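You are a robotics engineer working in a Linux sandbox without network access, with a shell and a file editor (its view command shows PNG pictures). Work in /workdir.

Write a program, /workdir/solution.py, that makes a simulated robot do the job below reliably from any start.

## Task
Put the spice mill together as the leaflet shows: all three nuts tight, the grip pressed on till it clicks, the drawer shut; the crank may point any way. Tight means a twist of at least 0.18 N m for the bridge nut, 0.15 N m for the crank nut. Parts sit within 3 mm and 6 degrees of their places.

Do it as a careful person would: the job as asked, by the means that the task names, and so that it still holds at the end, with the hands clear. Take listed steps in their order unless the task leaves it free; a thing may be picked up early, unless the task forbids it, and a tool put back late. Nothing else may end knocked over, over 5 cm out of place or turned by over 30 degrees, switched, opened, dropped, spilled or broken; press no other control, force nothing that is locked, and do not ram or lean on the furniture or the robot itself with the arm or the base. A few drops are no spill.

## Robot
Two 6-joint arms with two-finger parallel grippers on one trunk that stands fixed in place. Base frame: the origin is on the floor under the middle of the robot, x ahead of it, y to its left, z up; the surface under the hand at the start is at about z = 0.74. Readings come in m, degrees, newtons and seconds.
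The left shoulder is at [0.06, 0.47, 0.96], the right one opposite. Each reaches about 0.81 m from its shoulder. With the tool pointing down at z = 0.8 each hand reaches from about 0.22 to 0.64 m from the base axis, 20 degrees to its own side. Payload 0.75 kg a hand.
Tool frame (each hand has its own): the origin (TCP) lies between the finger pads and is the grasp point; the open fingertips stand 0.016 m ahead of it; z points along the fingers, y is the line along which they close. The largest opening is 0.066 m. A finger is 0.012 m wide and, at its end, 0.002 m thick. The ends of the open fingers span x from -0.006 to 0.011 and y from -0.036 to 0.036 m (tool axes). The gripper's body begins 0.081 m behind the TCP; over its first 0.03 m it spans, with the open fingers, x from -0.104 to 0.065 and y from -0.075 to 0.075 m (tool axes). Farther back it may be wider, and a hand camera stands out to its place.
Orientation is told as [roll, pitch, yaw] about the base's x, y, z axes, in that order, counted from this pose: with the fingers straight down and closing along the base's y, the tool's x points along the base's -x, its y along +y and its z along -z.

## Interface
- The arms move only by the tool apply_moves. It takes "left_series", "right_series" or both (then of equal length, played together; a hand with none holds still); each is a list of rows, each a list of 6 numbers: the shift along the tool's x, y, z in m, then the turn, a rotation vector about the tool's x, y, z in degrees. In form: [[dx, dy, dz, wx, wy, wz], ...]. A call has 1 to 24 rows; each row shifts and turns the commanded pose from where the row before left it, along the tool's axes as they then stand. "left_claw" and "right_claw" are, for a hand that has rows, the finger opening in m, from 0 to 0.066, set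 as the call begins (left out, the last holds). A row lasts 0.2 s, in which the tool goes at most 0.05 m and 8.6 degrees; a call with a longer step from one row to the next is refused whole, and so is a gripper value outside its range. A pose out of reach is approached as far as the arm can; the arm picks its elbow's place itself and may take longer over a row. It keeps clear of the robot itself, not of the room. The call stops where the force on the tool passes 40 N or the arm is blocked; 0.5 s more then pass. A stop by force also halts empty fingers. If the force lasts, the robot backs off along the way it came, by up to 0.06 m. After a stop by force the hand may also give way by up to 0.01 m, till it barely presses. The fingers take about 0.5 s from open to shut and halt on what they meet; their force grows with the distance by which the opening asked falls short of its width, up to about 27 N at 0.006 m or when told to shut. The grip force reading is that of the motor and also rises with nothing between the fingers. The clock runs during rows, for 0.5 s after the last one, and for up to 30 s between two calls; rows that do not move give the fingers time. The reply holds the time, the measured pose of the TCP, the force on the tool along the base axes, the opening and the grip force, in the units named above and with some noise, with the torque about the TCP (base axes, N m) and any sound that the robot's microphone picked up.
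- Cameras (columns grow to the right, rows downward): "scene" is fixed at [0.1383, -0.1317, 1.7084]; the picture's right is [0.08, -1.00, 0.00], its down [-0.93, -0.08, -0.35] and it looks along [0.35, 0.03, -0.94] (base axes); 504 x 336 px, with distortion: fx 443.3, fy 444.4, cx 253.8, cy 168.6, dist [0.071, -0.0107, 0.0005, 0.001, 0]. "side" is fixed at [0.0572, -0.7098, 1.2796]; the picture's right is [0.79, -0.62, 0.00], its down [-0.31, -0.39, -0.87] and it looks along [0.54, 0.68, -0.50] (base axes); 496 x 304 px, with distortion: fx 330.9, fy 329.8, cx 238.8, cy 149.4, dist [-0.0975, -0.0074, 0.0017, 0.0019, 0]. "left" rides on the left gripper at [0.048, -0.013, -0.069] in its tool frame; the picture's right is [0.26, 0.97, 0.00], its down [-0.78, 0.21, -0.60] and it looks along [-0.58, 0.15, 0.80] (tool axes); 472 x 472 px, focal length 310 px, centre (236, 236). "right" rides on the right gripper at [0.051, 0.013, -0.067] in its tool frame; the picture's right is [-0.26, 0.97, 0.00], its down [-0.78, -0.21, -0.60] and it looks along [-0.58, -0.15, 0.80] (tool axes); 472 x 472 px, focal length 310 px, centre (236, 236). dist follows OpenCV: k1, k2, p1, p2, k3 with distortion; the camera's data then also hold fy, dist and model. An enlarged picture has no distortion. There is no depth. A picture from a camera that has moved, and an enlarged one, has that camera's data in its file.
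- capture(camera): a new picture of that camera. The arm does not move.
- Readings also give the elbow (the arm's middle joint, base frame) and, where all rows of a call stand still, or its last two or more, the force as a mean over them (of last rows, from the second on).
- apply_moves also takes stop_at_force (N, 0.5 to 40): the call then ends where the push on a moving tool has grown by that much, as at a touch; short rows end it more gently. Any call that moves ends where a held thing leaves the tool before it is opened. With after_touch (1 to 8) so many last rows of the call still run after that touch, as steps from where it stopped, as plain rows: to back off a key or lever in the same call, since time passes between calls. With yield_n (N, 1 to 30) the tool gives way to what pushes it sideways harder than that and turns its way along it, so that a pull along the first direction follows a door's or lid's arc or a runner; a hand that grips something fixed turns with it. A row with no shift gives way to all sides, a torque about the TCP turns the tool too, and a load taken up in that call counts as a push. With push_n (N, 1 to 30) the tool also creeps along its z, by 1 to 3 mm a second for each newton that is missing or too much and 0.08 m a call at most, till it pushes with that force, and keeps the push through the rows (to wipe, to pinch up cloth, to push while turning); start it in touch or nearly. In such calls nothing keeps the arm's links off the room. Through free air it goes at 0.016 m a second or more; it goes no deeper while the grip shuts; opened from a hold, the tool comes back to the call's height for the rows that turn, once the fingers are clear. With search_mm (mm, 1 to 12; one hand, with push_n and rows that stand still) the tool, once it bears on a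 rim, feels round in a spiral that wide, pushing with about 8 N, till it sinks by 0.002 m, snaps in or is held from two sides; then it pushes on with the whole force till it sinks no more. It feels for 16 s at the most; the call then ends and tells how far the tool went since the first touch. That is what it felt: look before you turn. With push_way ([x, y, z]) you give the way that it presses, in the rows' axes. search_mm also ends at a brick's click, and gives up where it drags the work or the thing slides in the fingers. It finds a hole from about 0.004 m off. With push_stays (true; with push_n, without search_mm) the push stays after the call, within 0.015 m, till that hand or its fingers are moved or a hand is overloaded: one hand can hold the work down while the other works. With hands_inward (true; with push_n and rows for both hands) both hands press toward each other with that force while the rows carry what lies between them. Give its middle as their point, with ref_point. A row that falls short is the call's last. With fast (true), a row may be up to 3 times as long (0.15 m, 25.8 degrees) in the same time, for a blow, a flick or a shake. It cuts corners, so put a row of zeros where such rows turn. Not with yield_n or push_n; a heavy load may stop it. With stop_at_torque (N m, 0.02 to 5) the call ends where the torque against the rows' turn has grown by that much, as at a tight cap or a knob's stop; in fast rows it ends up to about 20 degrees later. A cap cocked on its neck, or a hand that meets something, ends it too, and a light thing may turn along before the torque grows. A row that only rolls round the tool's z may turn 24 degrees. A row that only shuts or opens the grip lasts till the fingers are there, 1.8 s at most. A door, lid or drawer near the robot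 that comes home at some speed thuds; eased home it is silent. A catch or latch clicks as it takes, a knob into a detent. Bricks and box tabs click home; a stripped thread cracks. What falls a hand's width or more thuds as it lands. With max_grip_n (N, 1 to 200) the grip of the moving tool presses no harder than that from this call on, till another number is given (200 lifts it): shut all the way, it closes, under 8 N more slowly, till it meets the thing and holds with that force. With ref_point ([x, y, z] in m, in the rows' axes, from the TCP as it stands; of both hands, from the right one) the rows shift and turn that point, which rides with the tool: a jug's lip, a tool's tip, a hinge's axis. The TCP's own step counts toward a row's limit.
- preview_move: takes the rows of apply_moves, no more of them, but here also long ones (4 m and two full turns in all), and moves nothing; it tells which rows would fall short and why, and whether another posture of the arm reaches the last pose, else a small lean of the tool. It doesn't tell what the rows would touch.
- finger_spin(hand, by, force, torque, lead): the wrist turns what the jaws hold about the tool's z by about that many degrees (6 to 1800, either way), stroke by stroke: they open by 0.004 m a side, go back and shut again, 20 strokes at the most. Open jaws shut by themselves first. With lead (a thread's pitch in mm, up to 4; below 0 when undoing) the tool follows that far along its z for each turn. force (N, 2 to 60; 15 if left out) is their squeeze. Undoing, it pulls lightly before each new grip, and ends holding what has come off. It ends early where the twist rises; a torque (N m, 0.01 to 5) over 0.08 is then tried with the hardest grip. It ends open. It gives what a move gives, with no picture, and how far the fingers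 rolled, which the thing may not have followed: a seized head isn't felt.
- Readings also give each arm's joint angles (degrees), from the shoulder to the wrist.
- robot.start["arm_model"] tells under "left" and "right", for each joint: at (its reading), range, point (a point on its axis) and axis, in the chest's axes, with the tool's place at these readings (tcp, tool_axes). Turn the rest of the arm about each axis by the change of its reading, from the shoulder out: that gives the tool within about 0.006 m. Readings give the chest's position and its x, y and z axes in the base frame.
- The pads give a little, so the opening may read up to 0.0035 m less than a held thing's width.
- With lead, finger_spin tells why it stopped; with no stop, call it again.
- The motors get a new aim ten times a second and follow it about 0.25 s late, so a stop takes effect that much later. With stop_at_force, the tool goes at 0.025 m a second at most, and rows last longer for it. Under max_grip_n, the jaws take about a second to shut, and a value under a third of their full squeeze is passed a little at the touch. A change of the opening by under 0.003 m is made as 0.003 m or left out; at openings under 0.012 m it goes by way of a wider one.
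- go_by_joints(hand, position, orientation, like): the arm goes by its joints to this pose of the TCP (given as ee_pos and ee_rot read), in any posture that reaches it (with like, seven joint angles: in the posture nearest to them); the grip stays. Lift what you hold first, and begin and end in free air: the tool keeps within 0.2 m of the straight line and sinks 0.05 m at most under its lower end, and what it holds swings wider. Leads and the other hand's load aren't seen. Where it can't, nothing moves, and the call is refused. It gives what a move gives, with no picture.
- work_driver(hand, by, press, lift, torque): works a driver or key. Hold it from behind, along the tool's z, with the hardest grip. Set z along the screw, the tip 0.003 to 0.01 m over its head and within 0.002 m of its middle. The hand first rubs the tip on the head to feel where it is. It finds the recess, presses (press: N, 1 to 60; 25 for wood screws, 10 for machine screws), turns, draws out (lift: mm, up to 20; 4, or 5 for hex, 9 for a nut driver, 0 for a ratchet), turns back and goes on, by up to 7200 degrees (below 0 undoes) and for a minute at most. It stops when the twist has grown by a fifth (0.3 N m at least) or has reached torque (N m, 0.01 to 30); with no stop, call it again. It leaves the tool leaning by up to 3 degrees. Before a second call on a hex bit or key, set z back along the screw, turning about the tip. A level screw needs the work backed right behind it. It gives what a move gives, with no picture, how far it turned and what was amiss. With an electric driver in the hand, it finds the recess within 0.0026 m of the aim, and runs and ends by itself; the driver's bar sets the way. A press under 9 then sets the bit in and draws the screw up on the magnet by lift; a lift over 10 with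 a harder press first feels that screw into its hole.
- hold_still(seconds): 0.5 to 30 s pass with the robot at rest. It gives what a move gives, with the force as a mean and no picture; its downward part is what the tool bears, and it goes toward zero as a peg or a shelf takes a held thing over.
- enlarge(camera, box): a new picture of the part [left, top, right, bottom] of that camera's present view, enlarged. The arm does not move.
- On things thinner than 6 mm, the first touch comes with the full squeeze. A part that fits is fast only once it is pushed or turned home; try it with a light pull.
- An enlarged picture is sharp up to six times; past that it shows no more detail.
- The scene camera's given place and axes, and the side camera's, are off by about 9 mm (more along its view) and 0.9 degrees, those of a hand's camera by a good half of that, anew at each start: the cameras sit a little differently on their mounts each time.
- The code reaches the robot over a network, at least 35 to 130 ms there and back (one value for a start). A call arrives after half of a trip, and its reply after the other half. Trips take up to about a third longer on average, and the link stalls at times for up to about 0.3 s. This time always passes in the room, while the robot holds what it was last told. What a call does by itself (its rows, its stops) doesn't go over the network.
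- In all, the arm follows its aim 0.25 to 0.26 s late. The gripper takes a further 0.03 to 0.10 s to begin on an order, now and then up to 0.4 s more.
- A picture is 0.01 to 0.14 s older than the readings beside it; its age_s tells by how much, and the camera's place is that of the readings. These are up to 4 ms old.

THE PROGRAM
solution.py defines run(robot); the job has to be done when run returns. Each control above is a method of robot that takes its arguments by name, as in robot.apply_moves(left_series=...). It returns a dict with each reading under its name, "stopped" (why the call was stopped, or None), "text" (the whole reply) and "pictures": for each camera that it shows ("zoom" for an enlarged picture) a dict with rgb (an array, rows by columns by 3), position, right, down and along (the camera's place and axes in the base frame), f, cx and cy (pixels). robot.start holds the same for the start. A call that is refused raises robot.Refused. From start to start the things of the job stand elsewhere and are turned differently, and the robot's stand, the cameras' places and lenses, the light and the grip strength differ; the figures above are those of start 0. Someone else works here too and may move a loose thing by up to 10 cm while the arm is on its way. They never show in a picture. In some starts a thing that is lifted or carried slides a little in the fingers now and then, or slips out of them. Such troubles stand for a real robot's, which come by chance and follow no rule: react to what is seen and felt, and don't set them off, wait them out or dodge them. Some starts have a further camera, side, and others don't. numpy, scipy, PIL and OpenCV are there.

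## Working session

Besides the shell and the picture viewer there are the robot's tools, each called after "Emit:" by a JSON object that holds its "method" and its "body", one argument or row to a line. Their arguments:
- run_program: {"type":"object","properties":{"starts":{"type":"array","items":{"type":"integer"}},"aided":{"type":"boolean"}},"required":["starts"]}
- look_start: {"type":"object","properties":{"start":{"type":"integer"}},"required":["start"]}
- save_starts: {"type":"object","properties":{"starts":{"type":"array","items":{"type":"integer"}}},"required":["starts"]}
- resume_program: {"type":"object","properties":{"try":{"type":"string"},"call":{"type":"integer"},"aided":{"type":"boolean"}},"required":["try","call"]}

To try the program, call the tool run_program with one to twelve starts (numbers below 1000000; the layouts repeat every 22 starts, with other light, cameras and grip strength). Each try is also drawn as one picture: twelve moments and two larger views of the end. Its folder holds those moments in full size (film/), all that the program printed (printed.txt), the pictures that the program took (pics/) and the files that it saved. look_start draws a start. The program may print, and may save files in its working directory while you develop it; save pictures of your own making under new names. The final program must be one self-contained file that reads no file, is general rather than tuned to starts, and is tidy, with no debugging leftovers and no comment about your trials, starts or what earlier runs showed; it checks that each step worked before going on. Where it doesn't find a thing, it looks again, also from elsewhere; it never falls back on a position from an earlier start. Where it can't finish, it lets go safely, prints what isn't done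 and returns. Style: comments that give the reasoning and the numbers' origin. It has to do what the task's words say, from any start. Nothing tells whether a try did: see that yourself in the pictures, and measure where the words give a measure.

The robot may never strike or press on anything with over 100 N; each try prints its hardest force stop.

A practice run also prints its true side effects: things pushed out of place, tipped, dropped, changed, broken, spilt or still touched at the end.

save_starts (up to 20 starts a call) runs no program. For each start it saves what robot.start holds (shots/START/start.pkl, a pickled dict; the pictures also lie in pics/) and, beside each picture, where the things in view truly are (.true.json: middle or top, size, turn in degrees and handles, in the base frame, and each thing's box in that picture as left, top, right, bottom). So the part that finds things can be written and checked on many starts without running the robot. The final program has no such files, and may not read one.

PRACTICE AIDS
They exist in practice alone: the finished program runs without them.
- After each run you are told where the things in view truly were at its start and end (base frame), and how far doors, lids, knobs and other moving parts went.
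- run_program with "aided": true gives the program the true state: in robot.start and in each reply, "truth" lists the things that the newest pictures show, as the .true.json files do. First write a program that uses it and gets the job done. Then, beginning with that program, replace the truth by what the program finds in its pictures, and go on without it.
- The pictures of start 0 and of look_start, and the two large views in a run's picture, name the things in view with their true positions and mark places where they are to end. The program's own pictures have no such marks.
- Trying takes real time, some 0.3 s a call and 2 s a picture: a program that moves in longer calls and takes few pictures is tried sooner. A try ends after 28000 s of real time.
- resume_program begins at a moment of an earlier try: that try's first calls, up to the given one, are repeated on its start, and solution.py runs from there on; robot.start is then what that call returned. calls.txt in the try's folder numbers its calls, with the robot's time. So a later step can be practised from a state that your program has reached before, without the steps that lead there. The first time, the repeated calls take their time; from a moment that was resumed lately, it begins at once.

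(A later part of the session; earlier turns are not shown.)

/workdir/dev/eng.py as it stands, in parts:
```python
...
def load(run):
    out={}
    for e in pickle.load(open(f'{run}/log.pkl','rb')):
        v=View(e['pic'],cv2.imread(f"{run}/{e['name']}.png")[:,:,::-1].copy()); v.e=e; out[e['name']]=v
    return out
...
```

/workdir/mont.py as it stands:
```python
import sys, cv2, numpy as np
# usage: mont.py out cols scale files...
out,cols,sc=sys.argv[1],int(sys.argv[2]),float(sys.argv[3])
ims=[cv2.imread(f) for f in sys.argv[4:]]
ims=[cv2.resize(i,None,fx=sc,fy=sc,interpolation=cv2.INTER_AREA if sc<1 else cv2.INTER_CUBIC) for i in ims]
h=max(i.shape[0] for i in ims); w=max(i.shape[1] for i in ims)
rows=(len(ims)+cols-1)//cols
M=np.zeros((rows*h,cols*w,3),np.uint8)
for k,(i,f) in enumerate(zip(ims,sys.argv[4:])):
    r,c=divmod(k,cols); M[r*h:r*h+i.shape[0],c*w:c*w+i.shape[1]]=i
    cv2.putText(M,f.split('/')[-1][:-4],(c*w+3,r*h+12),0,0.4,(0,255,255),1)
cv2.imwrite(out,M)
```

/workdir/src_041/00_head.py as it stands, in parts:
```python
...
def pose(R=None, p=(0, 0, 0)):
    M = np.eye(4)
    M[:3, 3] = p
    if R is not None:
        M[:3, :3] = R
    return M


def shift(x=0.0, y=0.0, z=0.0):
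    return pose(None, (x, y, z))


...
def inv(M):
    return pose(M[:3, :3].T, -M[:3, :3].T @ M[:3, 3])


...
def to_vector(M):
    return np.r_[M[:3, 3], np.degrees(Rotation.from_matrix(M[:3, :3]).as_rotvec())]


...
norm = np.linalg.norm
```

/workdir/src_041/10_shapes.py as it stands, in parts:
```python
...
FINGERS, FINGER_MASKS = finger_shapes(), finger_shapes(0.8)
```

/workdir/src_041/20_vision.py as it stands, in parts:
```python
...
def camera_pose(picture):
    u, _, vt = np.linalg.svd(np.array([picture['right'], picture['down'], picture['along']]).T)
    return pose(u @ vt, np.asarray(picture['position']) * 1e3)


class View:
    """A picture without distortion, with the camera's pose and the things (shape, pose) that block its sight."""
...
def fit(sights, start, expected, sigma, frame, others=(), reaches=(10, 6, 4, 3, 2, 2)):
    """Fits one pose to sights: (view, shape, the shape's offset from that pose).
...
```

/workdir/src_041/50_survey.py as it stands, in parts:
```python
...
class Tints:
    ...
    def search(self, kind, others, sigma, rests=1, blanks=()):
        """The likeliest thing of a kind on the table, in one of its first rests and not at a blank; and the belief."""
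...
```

View /tmp/m.jpg

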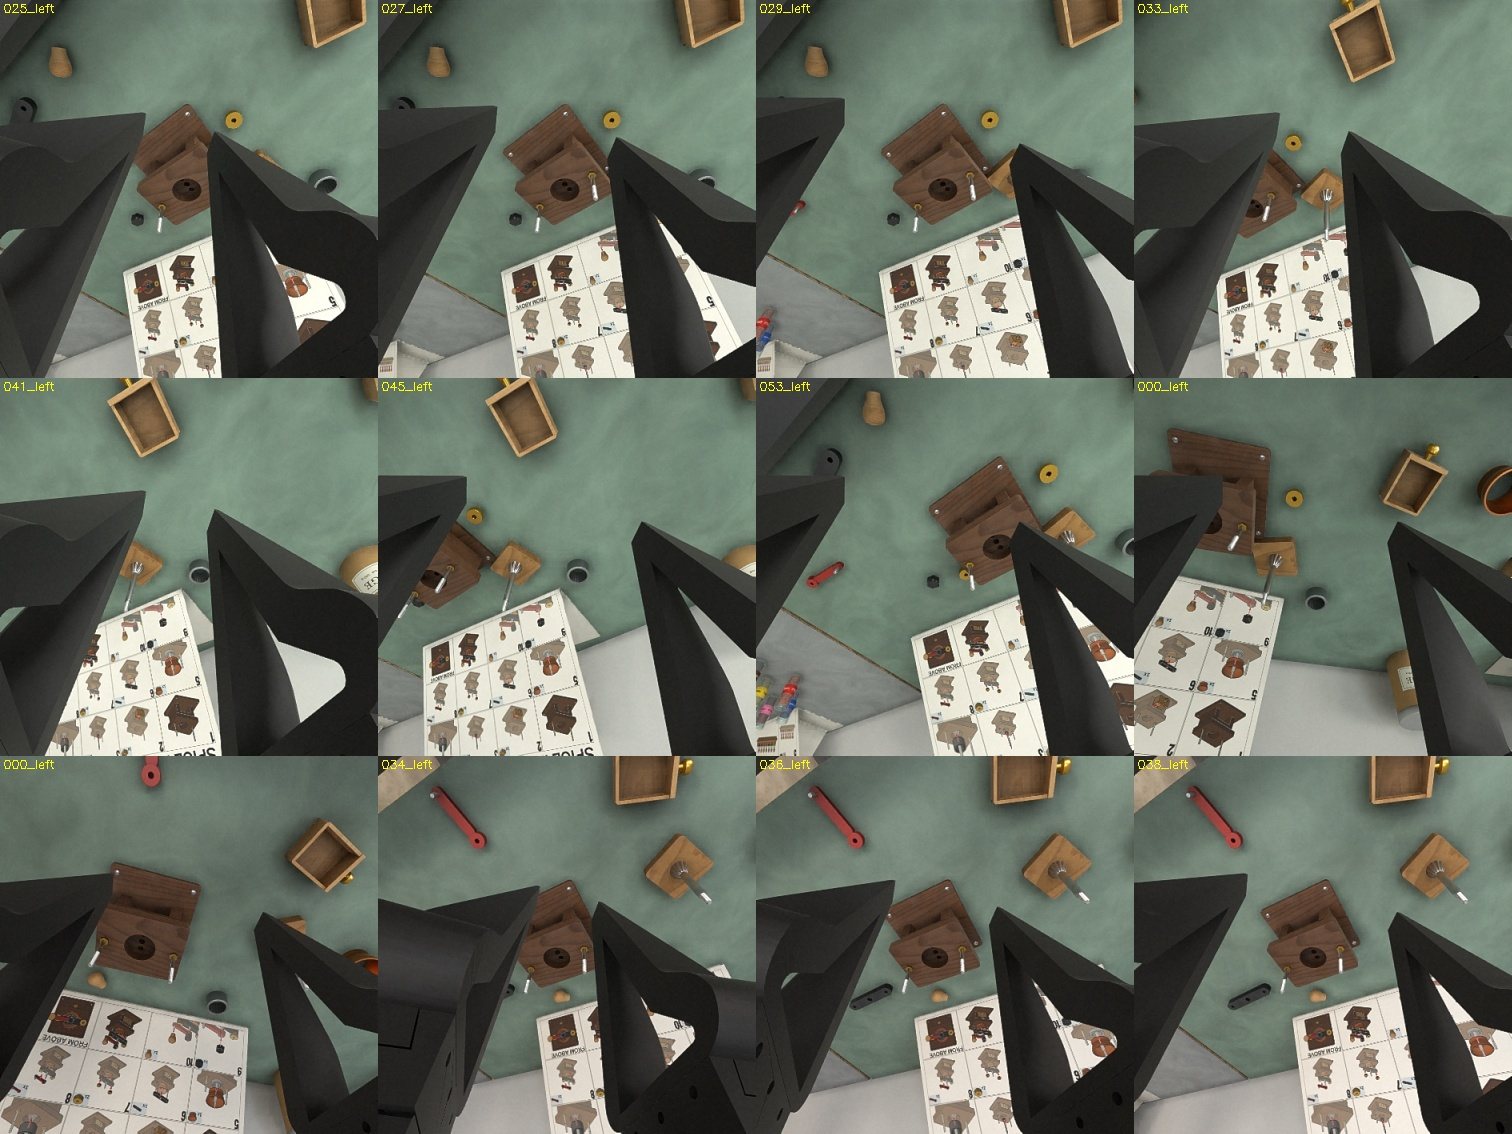

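```bash
cd /workdir/dev; cat off.py | head -30; cat > ey0.py <<'E'
from off import *
import glob,json,re,time,itertools
def pic(f):
    d=json.load(open(f[:-4]+'.json')); d['rgb']=cv2.imread(f)[:,:,::-1].copy(); return d
def triples(run,side):
    mv={}
    for l in open(run+'/moves.txt'):
        w=l.split()
        if w[3]==side[0] and w[2]=='apply':
            m=re.search(r"-> (\[.*?\]) (\[.*?\]) .* w ([\d.]+)",l); mv[int(w[0])]=(eval(m[1]),eval(m[2]),float(m[3])*1e3,l)
    for n in sorted(mv):
        if "claw': 0.026}" in mv[n][3] and n+2 in mv and "claw': 0.045}" in mv[n+2][3] and n+4 in mv:
            fs=[f'{run}/pics/{n+k+1:03d}_{side}.png' for k in (0,2,4)]
            if all(map(os.path.exists,fs)): return [(pic(f),mv[n+k]) for f,k in zip(fs,(0,2,4))]
for run in sorted(glob.glob('/workdir/runs/0[1-4]*')):
  if not os.path.exists(run+'/moves.txt'): continue
  for side in ('left','right'):
    t=triples(run,side)
    if not t: continue
    p,(pos,rot,w,_)=t[0]
    R=Rotation.from_euler('xyz',rot,degrees=True).as_matrix()@np.diag([-1,1,-1]); mount=inv(pose(R,np.array(pos)*1e3))@camera_pose(p)
    sights=[]
    for p,(pos,rot,w,_) in t:
        v=View(p,mount); sights+=[(v,s,shift(y=k*w/2)) for s,k in zip(FINGERS,(1,-1))]
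    t0=time.time(); best=None
    starts=sorted(itertools.product(range(-15,16,5),range(-15,16,5),range(-18,19,6)),key=lambda o:norm(np.multiply(o,(1,1,.6))))
    for i,o in enumerate(starts):
        f=fit(sights,shift(*mount[:3,:3]@o),np.eye(4),(5,5,7,.4,.4,.4),mount,reaches=(30,20,14,10,6,4,3,2,2))
        if best is None or f.score>best.score: best=f
        if best.score>0.75: break
    print(run[-12:],side,i,round(best.score,2),mount[:3,3].round(1),to_vector(inv(mount)@best.pose@mount).round(1),f'{time.time()-t0:.1f}s',flush=True)
E
python ey0.py
```

```text
from od import *
class Fake:
    def __init__(s,i): s.start=pickle.load(open(f'/workdir/shots/{i}/start.pkl','rb'))
def cell_for(i,cls=None):
    c=(cls or globals().get('Job',Handler))(Fake(i)); p,th=over(i); W=inv(th[0][1])
    if not any(k=='block' for k,M in th): th+=[('block',M@shift(z=-18)) for k,M in th if k=='spindle']
    for a in c.arms: a.base=W
    c.base=c.stand.pose=W; c.area=(190+W[0,3],260,-470,470)
    for k,M in th[1:]: c.things.append(Thing(k,W@M))
    M=pickle.load(open('/workdir/dev/leaf.pkl','rb'))[i]; c.things.append(Thing('leaflet',shift(-3,0,-4.3)@M))
    return c
SEAT={'drawer':shift(-6,0,7.5),'spindle':shift(z=58),'ring':shift(z=58),'hopper':shift(z=74),'bridge':shift(z=108)@turn(2,90)}
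def upto(c,kind):
    nuts=[shift(0,48,122),shift(0,-48,122)]
    for k in ['drawer','spindle','ring','hopper','bridge','nut','crank']:
        if k==kind: break
        for t in c.things:
            if t.kind==k: t.pose=SEAT[k] if k!='nut' else nuts.pop(); t.loose=False
    return cTraceback (most recent call last):
  File "/workdir/dev/ey0.py", line 16, in <module>
    if not os.path.exists(run+'/moves.txt'): continue
           ^^
NameError: name 'os' is not defined. Did you forget to import 'os'?
```

```bash
cd /workdir/dev; sed -i 's/import glob,json/import os,glob,json/' ey0.py; timeout 550 python ey0.py
```

```text
/041_start28 left 342 0.0 [ -14.3 -115.5  -68. ] [0. 0. 0. 0. 0. 0.] 0.3s
```

```bash
cd /workdir/runs; grep -n "claw': 0.0\(26\|45\)}" 041_start28/moves.txt 041_start14/moves.txt 037_start4/moves.txt 012_start0/moves.txt | cut -c1-170 | head; sed -n 20,40p 041_start28/calls.txt | cut -c1-100; ls 041_start14/pics | grep -v json | sed -n 25,45p
```

```text
041_start28/moves.txt:4:22 15.9 apply l 2 [0. 0. 0. 0. 0. 0.] {'left_claw': 0.026} -> [0.2938, 0.1385, 1.0357] [0.8, 1.0, -48.1] F [-1.4, 1.5, -0.4] T [0.01, 0.01, 0.0] w
041_start28/moves.txt:5:24 17.1 apply l 2 [0. 0. 0. 0. 0. 0.] {'left_claw': 0.045} -> [0.2939, 0.1384, 1.0358] [0.8, 1.0, -48.1] F [-0.3, 1.0, -0.5] T [0.04, 0.0, -0.03] 
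041_start28/moves.txt:8:29 21.4 apply l 2 [0. 0. 0. 0. 0. 0.] {'left_claw': 0.026} -> [0.3293, 0.2565, 1.0358] [-0.3, 0.3, -48.1] F [0.5, -1.9, 0.8] T [0.02, -0.02, 0.01]
041_start28/moves.txt:9:31 22.6 apply l 2 [0. 0. 0. 0. 0. 0.] {'left_claw': 0.045} -> [0.3292, 0.2566, 1.0358] [-0.3, 0.3, -48.1] F [2.0, -1.5, 0.8] T [0.01, -0.01, 0.0] 
041_start28/moves.txt:12:36 26.9 apply l 2 [0. 0. 0. 0. 0. 0.] {'left_claw': 0.026} -> [0.3839, 0.3397, 1.043] [-0.3, -0.9, -47.8] F [-0.9, -0.1, -1.3] T [-0.02, 0.0, -0.
041_start28/moves.txt:13:38 28.0 apply l 2 [0. 0. 0. 0. 0. 0.] {'left_claw': 0.045} -> [0.3839, 0.3397, 1.0431] [-0.3, -0.9, -47.8] F [-1.2, 0.2, -0.7] T [0.03, 0.02, 0.0
041_start28/moves.txt:16:43 33.4 apply l 2 [0. 0. 0. 0. 0. 0.] {'left_claw': 0.026} -> [0.2729, 0.0595, 1.0396] [0.5, 0.1, -48.0] F [-1.2, 1.7, -1.0] T [-0.02, 0.04, 0.0]
041_start28/moves.txt:17:45 34.6 apply l 2 [0. 0. 0. 0. 0. 0.] {'left_claw': 0.045} -> [0.273, 0.0594, 1.0397] [0.5, 0.1, -48.0] F [-0.9, 2.1, -0.9] T [-0.05, 0.0, 0.03] 
041_start28/moves.txt:23:71 51.0 apply l 2 [0. 0. 0. 0. 0. 0.] {'left_claw': 0.026} -> [0.2987, 0.1398, 1.0351] [1.2, 0.8, -47.8] F [-1.9, 1.9, -0.6] T [-0.02, 0.0, 0.0] 
041_start28/moves.txt:24:73 52.2 apply l 2 [0. 0. 0. 0. 0. 0.] {'left_claw': 0.045} -> [0.2987, 0.1397, 1.0351] [1.2, 0.8, -47.8] F [-1.0, 1.2, -0.4] T [0.01, -0.03, 0.01
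20 9.4 s enlarge
21 14.7 s apply_moves
22 15.9 s apply_moves
23 15.9 s capture
24 17.1 s apply_moves
25 17.1 s capture
26 18.2 s apply_moves
27 18.3 s capture
28 20.3 s apply_moves
29 21.4 s apply_moves
30 21.5 s capture
31 22.6 s apply_moves
32 22.7 s capture
33 23.8 s apply_moves
34 23.9 s capture
35 25.7 s apply_moves
36 26.9 s apply_moves
37 26.9 s capture
38 28.0 s apply_moves
39 28.1 s capture
40 29.2 s apply_moves
024_zoom.png
025_zoom.png
026_zoom.png
027_zoom.png
028_zoom.png
029_zoom.png
030_zoom.png
034_left.png
036_left.png
038_left.png
042_left.png
045_left.png
049_left.png
052_left.png
056_left.png
059_left.png
063_left.png
069_right.png
071_right.png
073_right.png
077_right.pnggrep: 012_start0/moves.txt: No such file or directory
```

```bash
cd /workdir/dev; python - <<'E'
s=open('ey0.py').read()
s=s.replace("fs=[f'{run}/pics/{n+k+1:03d}_{side}.png' for k in (0,2,4)]","fs=[f for f in sorted(glob.glob(f'{run}/pics/*_{side}.png')) if norm(np.array(json.load(open(f[:-4]+'.json'))['position'])-mv[n][0])<0.09 and '000_' not in f][:3]")
s=s.replace("if all(map(os.path.exists,fs))","if len(fs)==3")
open('ey0.py','w').write(s)
E
timeout 550 python ey0.py
```

```text
s/014_start9 left 0 0.92 [ 47.7 -12.8 -69.2] [ 1.6 -0.3 10.9 -0.3 -0.3  0.2] 0.0s
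s/014_start9 right 0 0.93 [ 47.6  12.6 -69.3] [ -4.6  -0.4 -12.6   0.    0.2   0.3] 0.0s
s/036_start2 left 0 0.9 [ 47.5 -12.4 -69.6] [-2.6 -0.1 10.2  0.7 -0.1  0.2] 0.0s
s/036_start2 right 0 0.93 [ 48.   12.2 -69.2] [-0.1 -0.9  2.   0.3  0.2 -0.1] 0.0s
s/036_start5 left 0 0.96 [ 47.1 -12.  -68.4] [-0.1 -4.3 12.1  0.4  0.2  0.7] 0.0s
s/036_start5 right 0 0.95 [ 47.7  11.9 -69.2] [ 1.2  2.3 -7.4  0.3  0.2  0.4] 0.0s
s/036_start7 left 0 0.91 [ 47.6 -11.9 -69.5] [  4.1   0.4 -10.5  -0.5  -0.2   0.3] 0.0s
s/036_start7 right 1 0.97 [ 48.4  11.9 -69.4] [-4.  -7.3 -3.4  0.3 -0.  -0.6] 0.1s
s/036_start9 left 0 0.94 [ 47.9 -13.  -69.3] [ 1.5 -0.4 10.6 -0.3 -0.3  0.3] 0.0s
s/036_start9 right 0 0.94 [ 47.2  13.  -69.4] [ -4.1  -0.1 -12.5   0.1   0.2   0.3] 0.0s
/037_start14 left 0 0.99 [ 47.1 -11.6 -68.7] [ 1.4 -6.3 12.  -0.1 -0.4  0.3] 0.0s
/037_start14 right 0 0.98 [ 48.2  12.1 -69.2] [ 5.2 -0.9 -0.1  0.5 -0.2 -0.2] 0.0s
/037_start16 left 4 0.96 [ 48.7 -12.5 -69.9] [-0.8 -5.8 -6.5  0.  -0.3  0.1] 0.2s
/037_start16 right 0 0.94 [ 47.5  12.3 -69.6] [-1.  -0.5 -8.1  1.   0.1  0.1] 0.0s
s/037_start4 left 0 0.95 [ 48.4 -12.9 -69.7] [-0.2 -1.7 -2.7  0.2  0.1  0. ] 0.0s
s/037_start4 right 0 0.9 [ 47.5  12.7 -69.4] [ -1.5  -0.3 -11.2  -0.6   0.1   0.1] 0.0s
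s/037_start7 left 0 0.92 [ 47.6 -11.9 -69.4] [  4.2   0.3 -10.5  -0.5  -0.2   0.2] 0.0s
s/037_start7 right 4 0.96 [ 48.5  12.  -69.3] [-4.  -7.4 -3.4  0.3 -0.1 -0.6] 0.2s
/041_start14 left 0 0.99 [ 47.1 -11.9 -68.8] [ 1.1 -6.3 11.9 -0.1 -0.4  0.3] 0.0s
/041_start14 right 0 0.98 [ 48.1  12.3 -69. ] [ 5.4 -0.9  0.   0.5 -0.2 -0.2] 0.0s
/041_start25 left 0 0.91 [ 48.2 -12.2 -69.7] [ 8.3 -0.3  1.4  0.3 -0.2  0.2] 0.0s
/041_start25 right 0 0.95 [ 47.1  11.9 -69.5] [-6.5 -4.8 -2.1  0.7  0.2 -0.3] 0.0s
/041_start26 left 0 0.95 [ 47.3 -12.8 -70. ] [ 0.1 -3.  -8.6  0.3 -0.4  0.1] 0.0s
/041_start26 right 0 0.91 [ 48.2  12.9 -69.5] [ 4.3  0.7 -8.2  0.3  0.1 -0.4] 0.0s
/041_start28 left 9 0.94 [ 49.7 -12.9 -68.5] [ -3.  -10.9  -3.9   0.2  -0.4   0. ] 0.4s
```

```bash
cd /workdir/runs/041_start26; awk '/==== STEP 10/,/==== STEP 11/' printed.txt | cut -c1-120 | head -120; ls d08[0-9]* d07[89]*
```

```text
==== STEP 10 put the crank on call 782 t 1183.3
  TEAMS [(105, inf), (120, np.float64(4.2)), (135, np.float64(4.7)), (150, np.float64(4.6)), (165, np.float64(5.0)), (18
PLAN crank left 0.6 0.5 [32.36 -0.   16.86] 45 [  0.   0. 144.   0.   0. 120.]
   see 787 crank 0.79 n243 d [-0.67 -0.61  0.12 -0.48 -0.14  0.07]
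   see 789 crank 0.78 n268 d [ 0.32  0.36  0.62 -0.27 -0.3   0.06]
before [-0.61  0.09  0.23  0.11  0.1   0.12]
width 13.0 [-1.02  0.31 -0.16  0.31  0.33  0.24]
   see 802 crank 0.78 n204 d [-0.58  0.91 -0.    0.14  0.47  0.37]
    sink [-0.82 -1.42 -0.7  -0.16 -0.04 -0.2 ] 0 [ 1.  -0.9  1.2]
   see 808 mill 1.00 n3 d [-0.    0.42 -0.45  0.03  0.    0.  ]
   see 808 spindle 0.76 n9 d [ 0.03  0.02 -0.   -0.04  0.06  0.  ]
   see 809 crank 0.83 n201 d [-0.03  0.05  0.    0.01 -0.13  0.  ]
    sink [-2.02 -0.67 -1.27  0.09  0.35 -0.36] 0 [-1.1  0.9  1. ]
    sink [ 1.5   1.01 20.01  0.09 -0.17  0.26] 2.0 [ 0.7 -1.   1.2]
    sink [ 1.77  0.75 19.19 -0.2  -0.29  0.38] 4.2 [ 1.  -1.3  3.6]
    sink [ 1.86  0.64 19.09 -0.27 -0.19  0.64] 7.1 [-2.3  2.1  5.5]
    wiggle [ 1.05  0.57 16.82 -0.07  0.04  0.77] 4.8 [-1.1  1.5  4. ]
    sink [ 1.45  0.24 16.6  -0.19 -0.13  0.74] 7.6 [0.9 0.3 6. ]
    wiggle [ 0.44  0.14 16.31 -0.15 -0.19  0.81] 7.3 [ 0.4 -0.1  5.3]
  LEFT crank 19.5 16.3 [ 0.44  0.14 16.31 -0.15 -0.19  0.81]
   see 822 mill 0.00 n0 d [ 0.    0.63 -0.66  0.04 -0.01 -0.01]
   see 822 spindle 0.36 n11 d [ 0.    0.   -0.   -0.04  0.06  0.  ]
   see 823 crank 0.59 n204 d [ 0.24  0.61 -2.86 -1.27 -0.2   0.57]
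    sink [-0.85  2.11  3.55 -0.33 -0.15  0.27] 2.7 [-1.6  1.4 -1.8]
    sink [-0.12  1.91  5.13 -0.33 -0.32  0.31] 7.3 [ 0.7 -1.2 -0.6]
    sink [-0.43  2.01  5.13 -0.33 -0.32  0.31] 10.3 [-1.8  1.2 -1.4]
    sink [-0.12  1.9   5.43 -0.38 -0.44  0.28] 13.6 [-1.3  0.1 -1.1]
    sink [ 0.    3.16  5.36  0.11 -0.45  0.27] 16.6 [-4.   3.7 -1.3]
    sink [ 0.21  3.05  5.45  0.07 -0.56  0.24] 19.6 [-2.   1.  -0.4]
    sink [-0.01  2.88  2.38  0.28 -0.34  0.27] 0 [-3.4  2.4  0. ]
    sink [-0.54  0.15 -1.93 -0.09  0.03 -0.13] 0 [-4.2  3.1 -0.9]
    sink [ 0.51 -0.4  13.87 -0.34  0.02  0.31] 0 [ 2.  -1.1  0.3]
    sink [ 1.1  -0.96 13.54 -0.63 -0.26  0.37] 2.7 [ 2.1 -1.7  2.3]
    sink [ 1.59 -1.28 13.53 -0.76 -0.43  0.33] 5.7 [ 2.3 -1.2  3.4]
    sink [ 1.19 -1.28 13.53 -0.8  -0.38  0.36] 8.7 [0.3 0.1 3.7]
    sink [ 1.39 -1.18 13.43 -0.8  -0.38  0.46] 11.6 [0.  0.1 4.4]
    sink [ 0.9  -1.35 13.54 -0.67 -0.2   0.3 ] 14.7 [-3.1  2.8  3. ]
    sink [ 1.09 -1.36 13.44 -0.71 -0.15  0.33] 17.6 [-1.6  2.   6.5]
    wiggle [ 0.77 -1.   13.33 -0.88 -0.26  0.52] 17.5 [1.  0.7 4.6]
    sink [ 0.97 -1.11 13.22 -0.92 -0.37  0.38] 20.4 [0.6 0.3 7.4]
    wiggle [ 0.42 -0.36 12.82 -1.18 -0.37  0.43] 19.9 [ 0.9 -0.2  8.3]
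  LEFT crank 19.5 12.8 [ 0.42 -0.36 12.82 -1.18 -0.37  0.43]
   see 853 mill 0.00 n0 d [0. 0. 0. 0. 0. 0.]
   see 853 spindle 0.66 n18 d [ 0.01  0.   -0.   -0.03  0.04 -0.  ]
   see 854 crank 0.61 n197 d [ 0.3  -0.52  0.2  -0.79 -0.46 -0.02]
    sink [ 0.53  0.41 18.32 -0.7  -0.66 -0.  ] 10.8 [-1.9  1.7 -1.2]
    sink [ 0.24 -0.18 18.32 -0.66 -0.72 -0.03] 13.8 [-0.4  1.2 -0.6]
    sink [-0.16 -0.69 18.42 -0.7  -0.67  0.1 ] 16.9 [-1.9  2.1  0. ]
    sink [ 0.33 -0.71 18.3  -0.83 -0.84  0.06] 19.8 [ 0.1 -0.4  0. ]
    sink [-0.96 -0.75 16.15 -0.33 -0.68  0.11] 0 [-3.6  1.5 -1.1]
    sink [-1.95 -2.08 12.6  -0.03 -0.04 -0.43] 0 [-4.3  2.2 -1.3]
    sink [-0.49 -0.48  9.13  0.05  0.37 -0.2 ] 0 [-2.4  2.8  0.5]
    sink [ 1.54 -0.26  3.91 -0.16 -0.04  0.28] 0 [ 2.7 -2.2  0.1]
    sink [ 1.22  0.14  1.02 -0.01 -0.27  0.05] 0 [ 1.2 -1.7  0.2]
    sink [-0.29  0.88 20.17  0.2   0.31  0.  ] 0 [-1.4  1.3 -0.6]
    sink [ 0.77  0.42 17.44 -0.01 -0.1   0.5 ] 0 [ 2.4 -1.8  0. ]
    sink [ 0.07  0.02 16.44 -0.01 -0.09  0.09] 2.0 [ 0.4 -0.2  0.5]
    sink [ 0.04 -0.   14.44 -0.06 -0.21  0.05] 0 [ 1.5 -0.8 -0.4]
    sink [ 0.14 -0.53 14.23 -0.23 -0.32 -0.06] 2.8 [ 1.3 -1.2  1.6]
    sink [ 0.7  -1.2  13.19 -0.69 -0.54  0.05] 4.7 [-0.3  0.   5.9]
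    wiggle [-0.29 -0.66 13.41 -0.44 -0.36 -0.34] 5.0 [ 0.1 -0.1  3.5]
    sink [ 0.59 -1.02 12.98 -0.78 -0.58 -0.36] 7.5 [ 0.9 -0.1  7.7]
    wiggle [ 0.   -0.06 13.32 -0.44 -0.19 -0.28] 7.9 [ 1.3 -0.2  5.1]
  LEFT crank 19.5 13.3 [ 0.   -0.06 13.32 -0.44 -0.19 -0.28]
   see 879 mill 0.00 n0 d [0. 0. 0. 0. 0. 0.]
   see 879 spindle 0.82 n19 d [ 0.    0.    0.03 -0.14  0.26  0.  ]
   see 880 crank 0.61 n198 d [-0.    0.06 -0.32  0.17 -0.02  0.02]
    sink [-1.43 -1.4  22.87 -0.04 -0.39 -0.16] 3.0 [-0.2  0.9 -1.7]
    sink [-2.13 -0.98 22.69  0.08 -0.21 -0.33] 5.8 [-2.2  1.  -1. ]
    sink [-1.41 -1.19 23.47  0.04 -0.5  -0.32] 9.6 [ 1.3 -0.9  0.1]
    sink [-2.42 -1.17 22.69  0.16 -0.33 -0.49] 11.8 [-3.1  2.  -1.1]
    sink [-2.23 -1.08 22.69  0.12 -0.27 -0.26] 14.8 [-1.1  1.2  0.3]
    sink [-2.24 -0.96 20.01  0.25  0.08 -0.36] 0 [-4.8  2.8 -0.9]
    sink [ 0.25 -0.19 20.49  0.09 -0.21 -0.03] 3.5 [-1.2  1.1 -0.1]
    sink [ 1.24 -0.72 18.97 -0.08 -0.33  0.07] 0 [-1.6  0.4  0.7]
    sink [-0.11 -0.61 14.41  0.04  0.2  -0.08] 0 [-0.8  0.4  0.5]
    sink [-0.05  0.27 12.32  0.04  0.2  -0.09] 0 [ 1.2 -1.   0.2]
    sink [ 0.89  0.73  7.32 -0.05  0.14  0.29] 0 [ 0.1 -0.7 -0.7]
    sink [ 1.36  1.51  3.43  0.15 -0.15  0.32] 0 [ 2.1 -1.5  0.3]
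    sink [ 0.83  0.88  0.92  0.02 -0.32 -0.03] 0 [ 1.  -1.6 -0.3]
    sink [ 0.56 -1.67 22.   -0.15 -0.42 -0.43] 3.4 [ 1.  -0.9  0.1]
    sink [ 0.94 -1.78 21.   -0.24 -0.48 -0.44] 5.3 [ 1.1 -0.9  0.7]
    sink [ 0.29 -1.41 16.32 -0.2  -0.36 -0.42] 0 [-0.2 -0.5  0.6]
    sink [-0.34 -0.97 13.17  0.06  0.32 -0.02] 0 [-1.  -1.   3.9]
    sink [-0.14 -0.98 13.17  0.02  0.2   0.15] 3.0 [-1.1  0.7  3.1]
    sink [ 0.95 -1.83 13.03 -0.32 -0.03  0.24] 5.9 [ 0.8 -0.3  7.2]
    wiggle [-1.    0.03 13.14 -0.36 -0.14  0.29] 6.0 [-0.8 -0.3  4.8]
    sink [-0.9   0.03 13.04 -0.36 -0.14  0.29] 8.9 [-0.6 -0.3  4.9]
    sink [-0.61 -0.5  12.82 -0.57 -0.19  0.31] 11.6 [ 1.4 -1.   5.9]
    wiggle [ 0.83 -0.84 12.84 -0.27 -0.09  0.5 ] 11.7 [0.  0.4 7.2]
  LEFT crank 19.5 12.8 [ 0.83 -0.84 12.84 -0.27 -0.09  0.5 ]
Trying to put the crank on: the crank did not go into its place.
  TEAMS [(105, inf), (120, np.float64(4.2)), (135, np.float64(4.7)), (150, np.float64(4.6)), (165, np.float64(5.0)), (18
    sink [ 0.03 -0.32  6.12 -0.16 -0.36  0.11] 0 [ 3.7 -3.6  0.8]
    sink [-1.29 -1.44  5.21 -0.33 -0.28 -0.34] 5.7 [ 0.9 -1.5  0.3]
    sink [-1.6  -1.34  5.01 -0.37 -0.22 -0.41] 8.5 [ 0.3 -0.8 -0.3]
    sink [-2.5  -1.12  4.03 -0.24 -0.05 -0.58] 10.5 [-4.2  3.3 -0.4]
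    sink [-2.   -1.33  4.22 -0.29 -0.17 -0.51] 13.7 [ 0.1  0.6 -1.1]
    sink [-2.62 -0.08 -0.61  0.29  0.22 -0.41] 0 [-4.   1.8 -0.3]
   see 922 mill 1.00 n7 d [-0.    0.41 -0.42  0.02  0.01  0.01]
   see 922 spindle 0.00 n0 d [0. 0. 0. 0. 0. 0.]
   see 923 crank 0.61 n196 d [ 0.16 -0.27 -0.   -0.54  0.13  0.06]
    sink [-0.16  0.82  0.99 -0.08  0.11  0.22] 0 [-5.   3.1 -0.8]
    sink [ 0.6  -0.19 12.81  0.2  -0.13  0.14] 0 [ 2.9 -1.8  1.7]
    sink [ 0.79 -0.73 12.69 -0.02 -0.36  0.1 ] 2.9 [ 3.6 -1.5  2.8]
    sink [ 1.28 -0.75 12.67 -0.14 -0.53  0.17] 5.9 [ 1.7 -1.   3. ]
    sink [ 1.17 -0.97 12.67 -0.31 -0.46  0.13] 8.9 [ 2.1 -1.4  3.7]
    sink [ 1.17 -0.65 12.68 -0.18 -0.3   0.37] 11.9 [0.1 0.2 4.3]
    sink [ 0.98 -0.64 12.68 -0.1  -0.42  0.2 ] 14.9 [-0.4  0.5  4.2]
    sink [ 1.07 -0.55 12.58 -0.18 -0.3   0.36] 17.8 [-3.2  2.   4.2]
    sink [ 1.37 -0.96 12.57 -0.26 -0.36  0.36] 20.8 [-1.3  0.2  6.7]
    wiggle [-0.24 -0.67 12.78 -0.23 -0.41  0.22] 21.0 [-1.2  0.6  4.9]
    sink [ 0.26 -0.67 12.67 -0.23 -0.58  0.16] 23.9 [ 2.7 -1.4  8.3]
    wiggle [-0.17 -0.09 11.08 -0.24 -0.58  0.15] 22.3 [ 0.8 -1.4  6.9]
  LEFT crank 19.5 11.1 [-0.17 -0.09 11.08 -0.24 -0.58  0.15]
   see 945 mill 1.00 n2 d [ 0.    0.47 -0.46  0.03 -0.   -0.  ]
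   see 945 spindle 0.00 n0 d [ 2.66  2.46 -1.33  0.    0.    0.  ]
   see 946 crank 0.65 n186 d [ 0.37 -0.65  0.55 -2.45 -1.49 -0.06]
    sink [-0.25  0.78 25.61 -1.44 -0.97  0.01] 18.8 [-5.4  3.6 -1.6]
    sink [ 0.26  1.34 22.37 -0.9  -0.7  -0.01] 0 [-2.5  2.3 -0.2]
d0780_mill.jpg
d0780_nut.jpg
d0787_crank.jpg
d0789_crank.jpg
d0802_crank.jpg
d0808_mill.jpg
d0808_spindle.jpg
d0809_crank.jpg
d0822_mill.jpg
d0822_spindle.jpg
d0823_crank.jpg
d0853_mill.jpg
d0853_spindle.jpg
d0854_crank.jpg
d0879_mill.jpg
d0879_spindle.jpg
d0880_crank.jpg
```

```bash
cd /workdir/runs/041_start26; python ../../mont.py /tmp/m.jpg 3 0.55 d0808_spindle.jpg d0809_crank.jpg d0822_spindle.jpg d0823_crank.jpg d0854_crank.jpg d0946_crank.jpg
```

```text
(no output)
```

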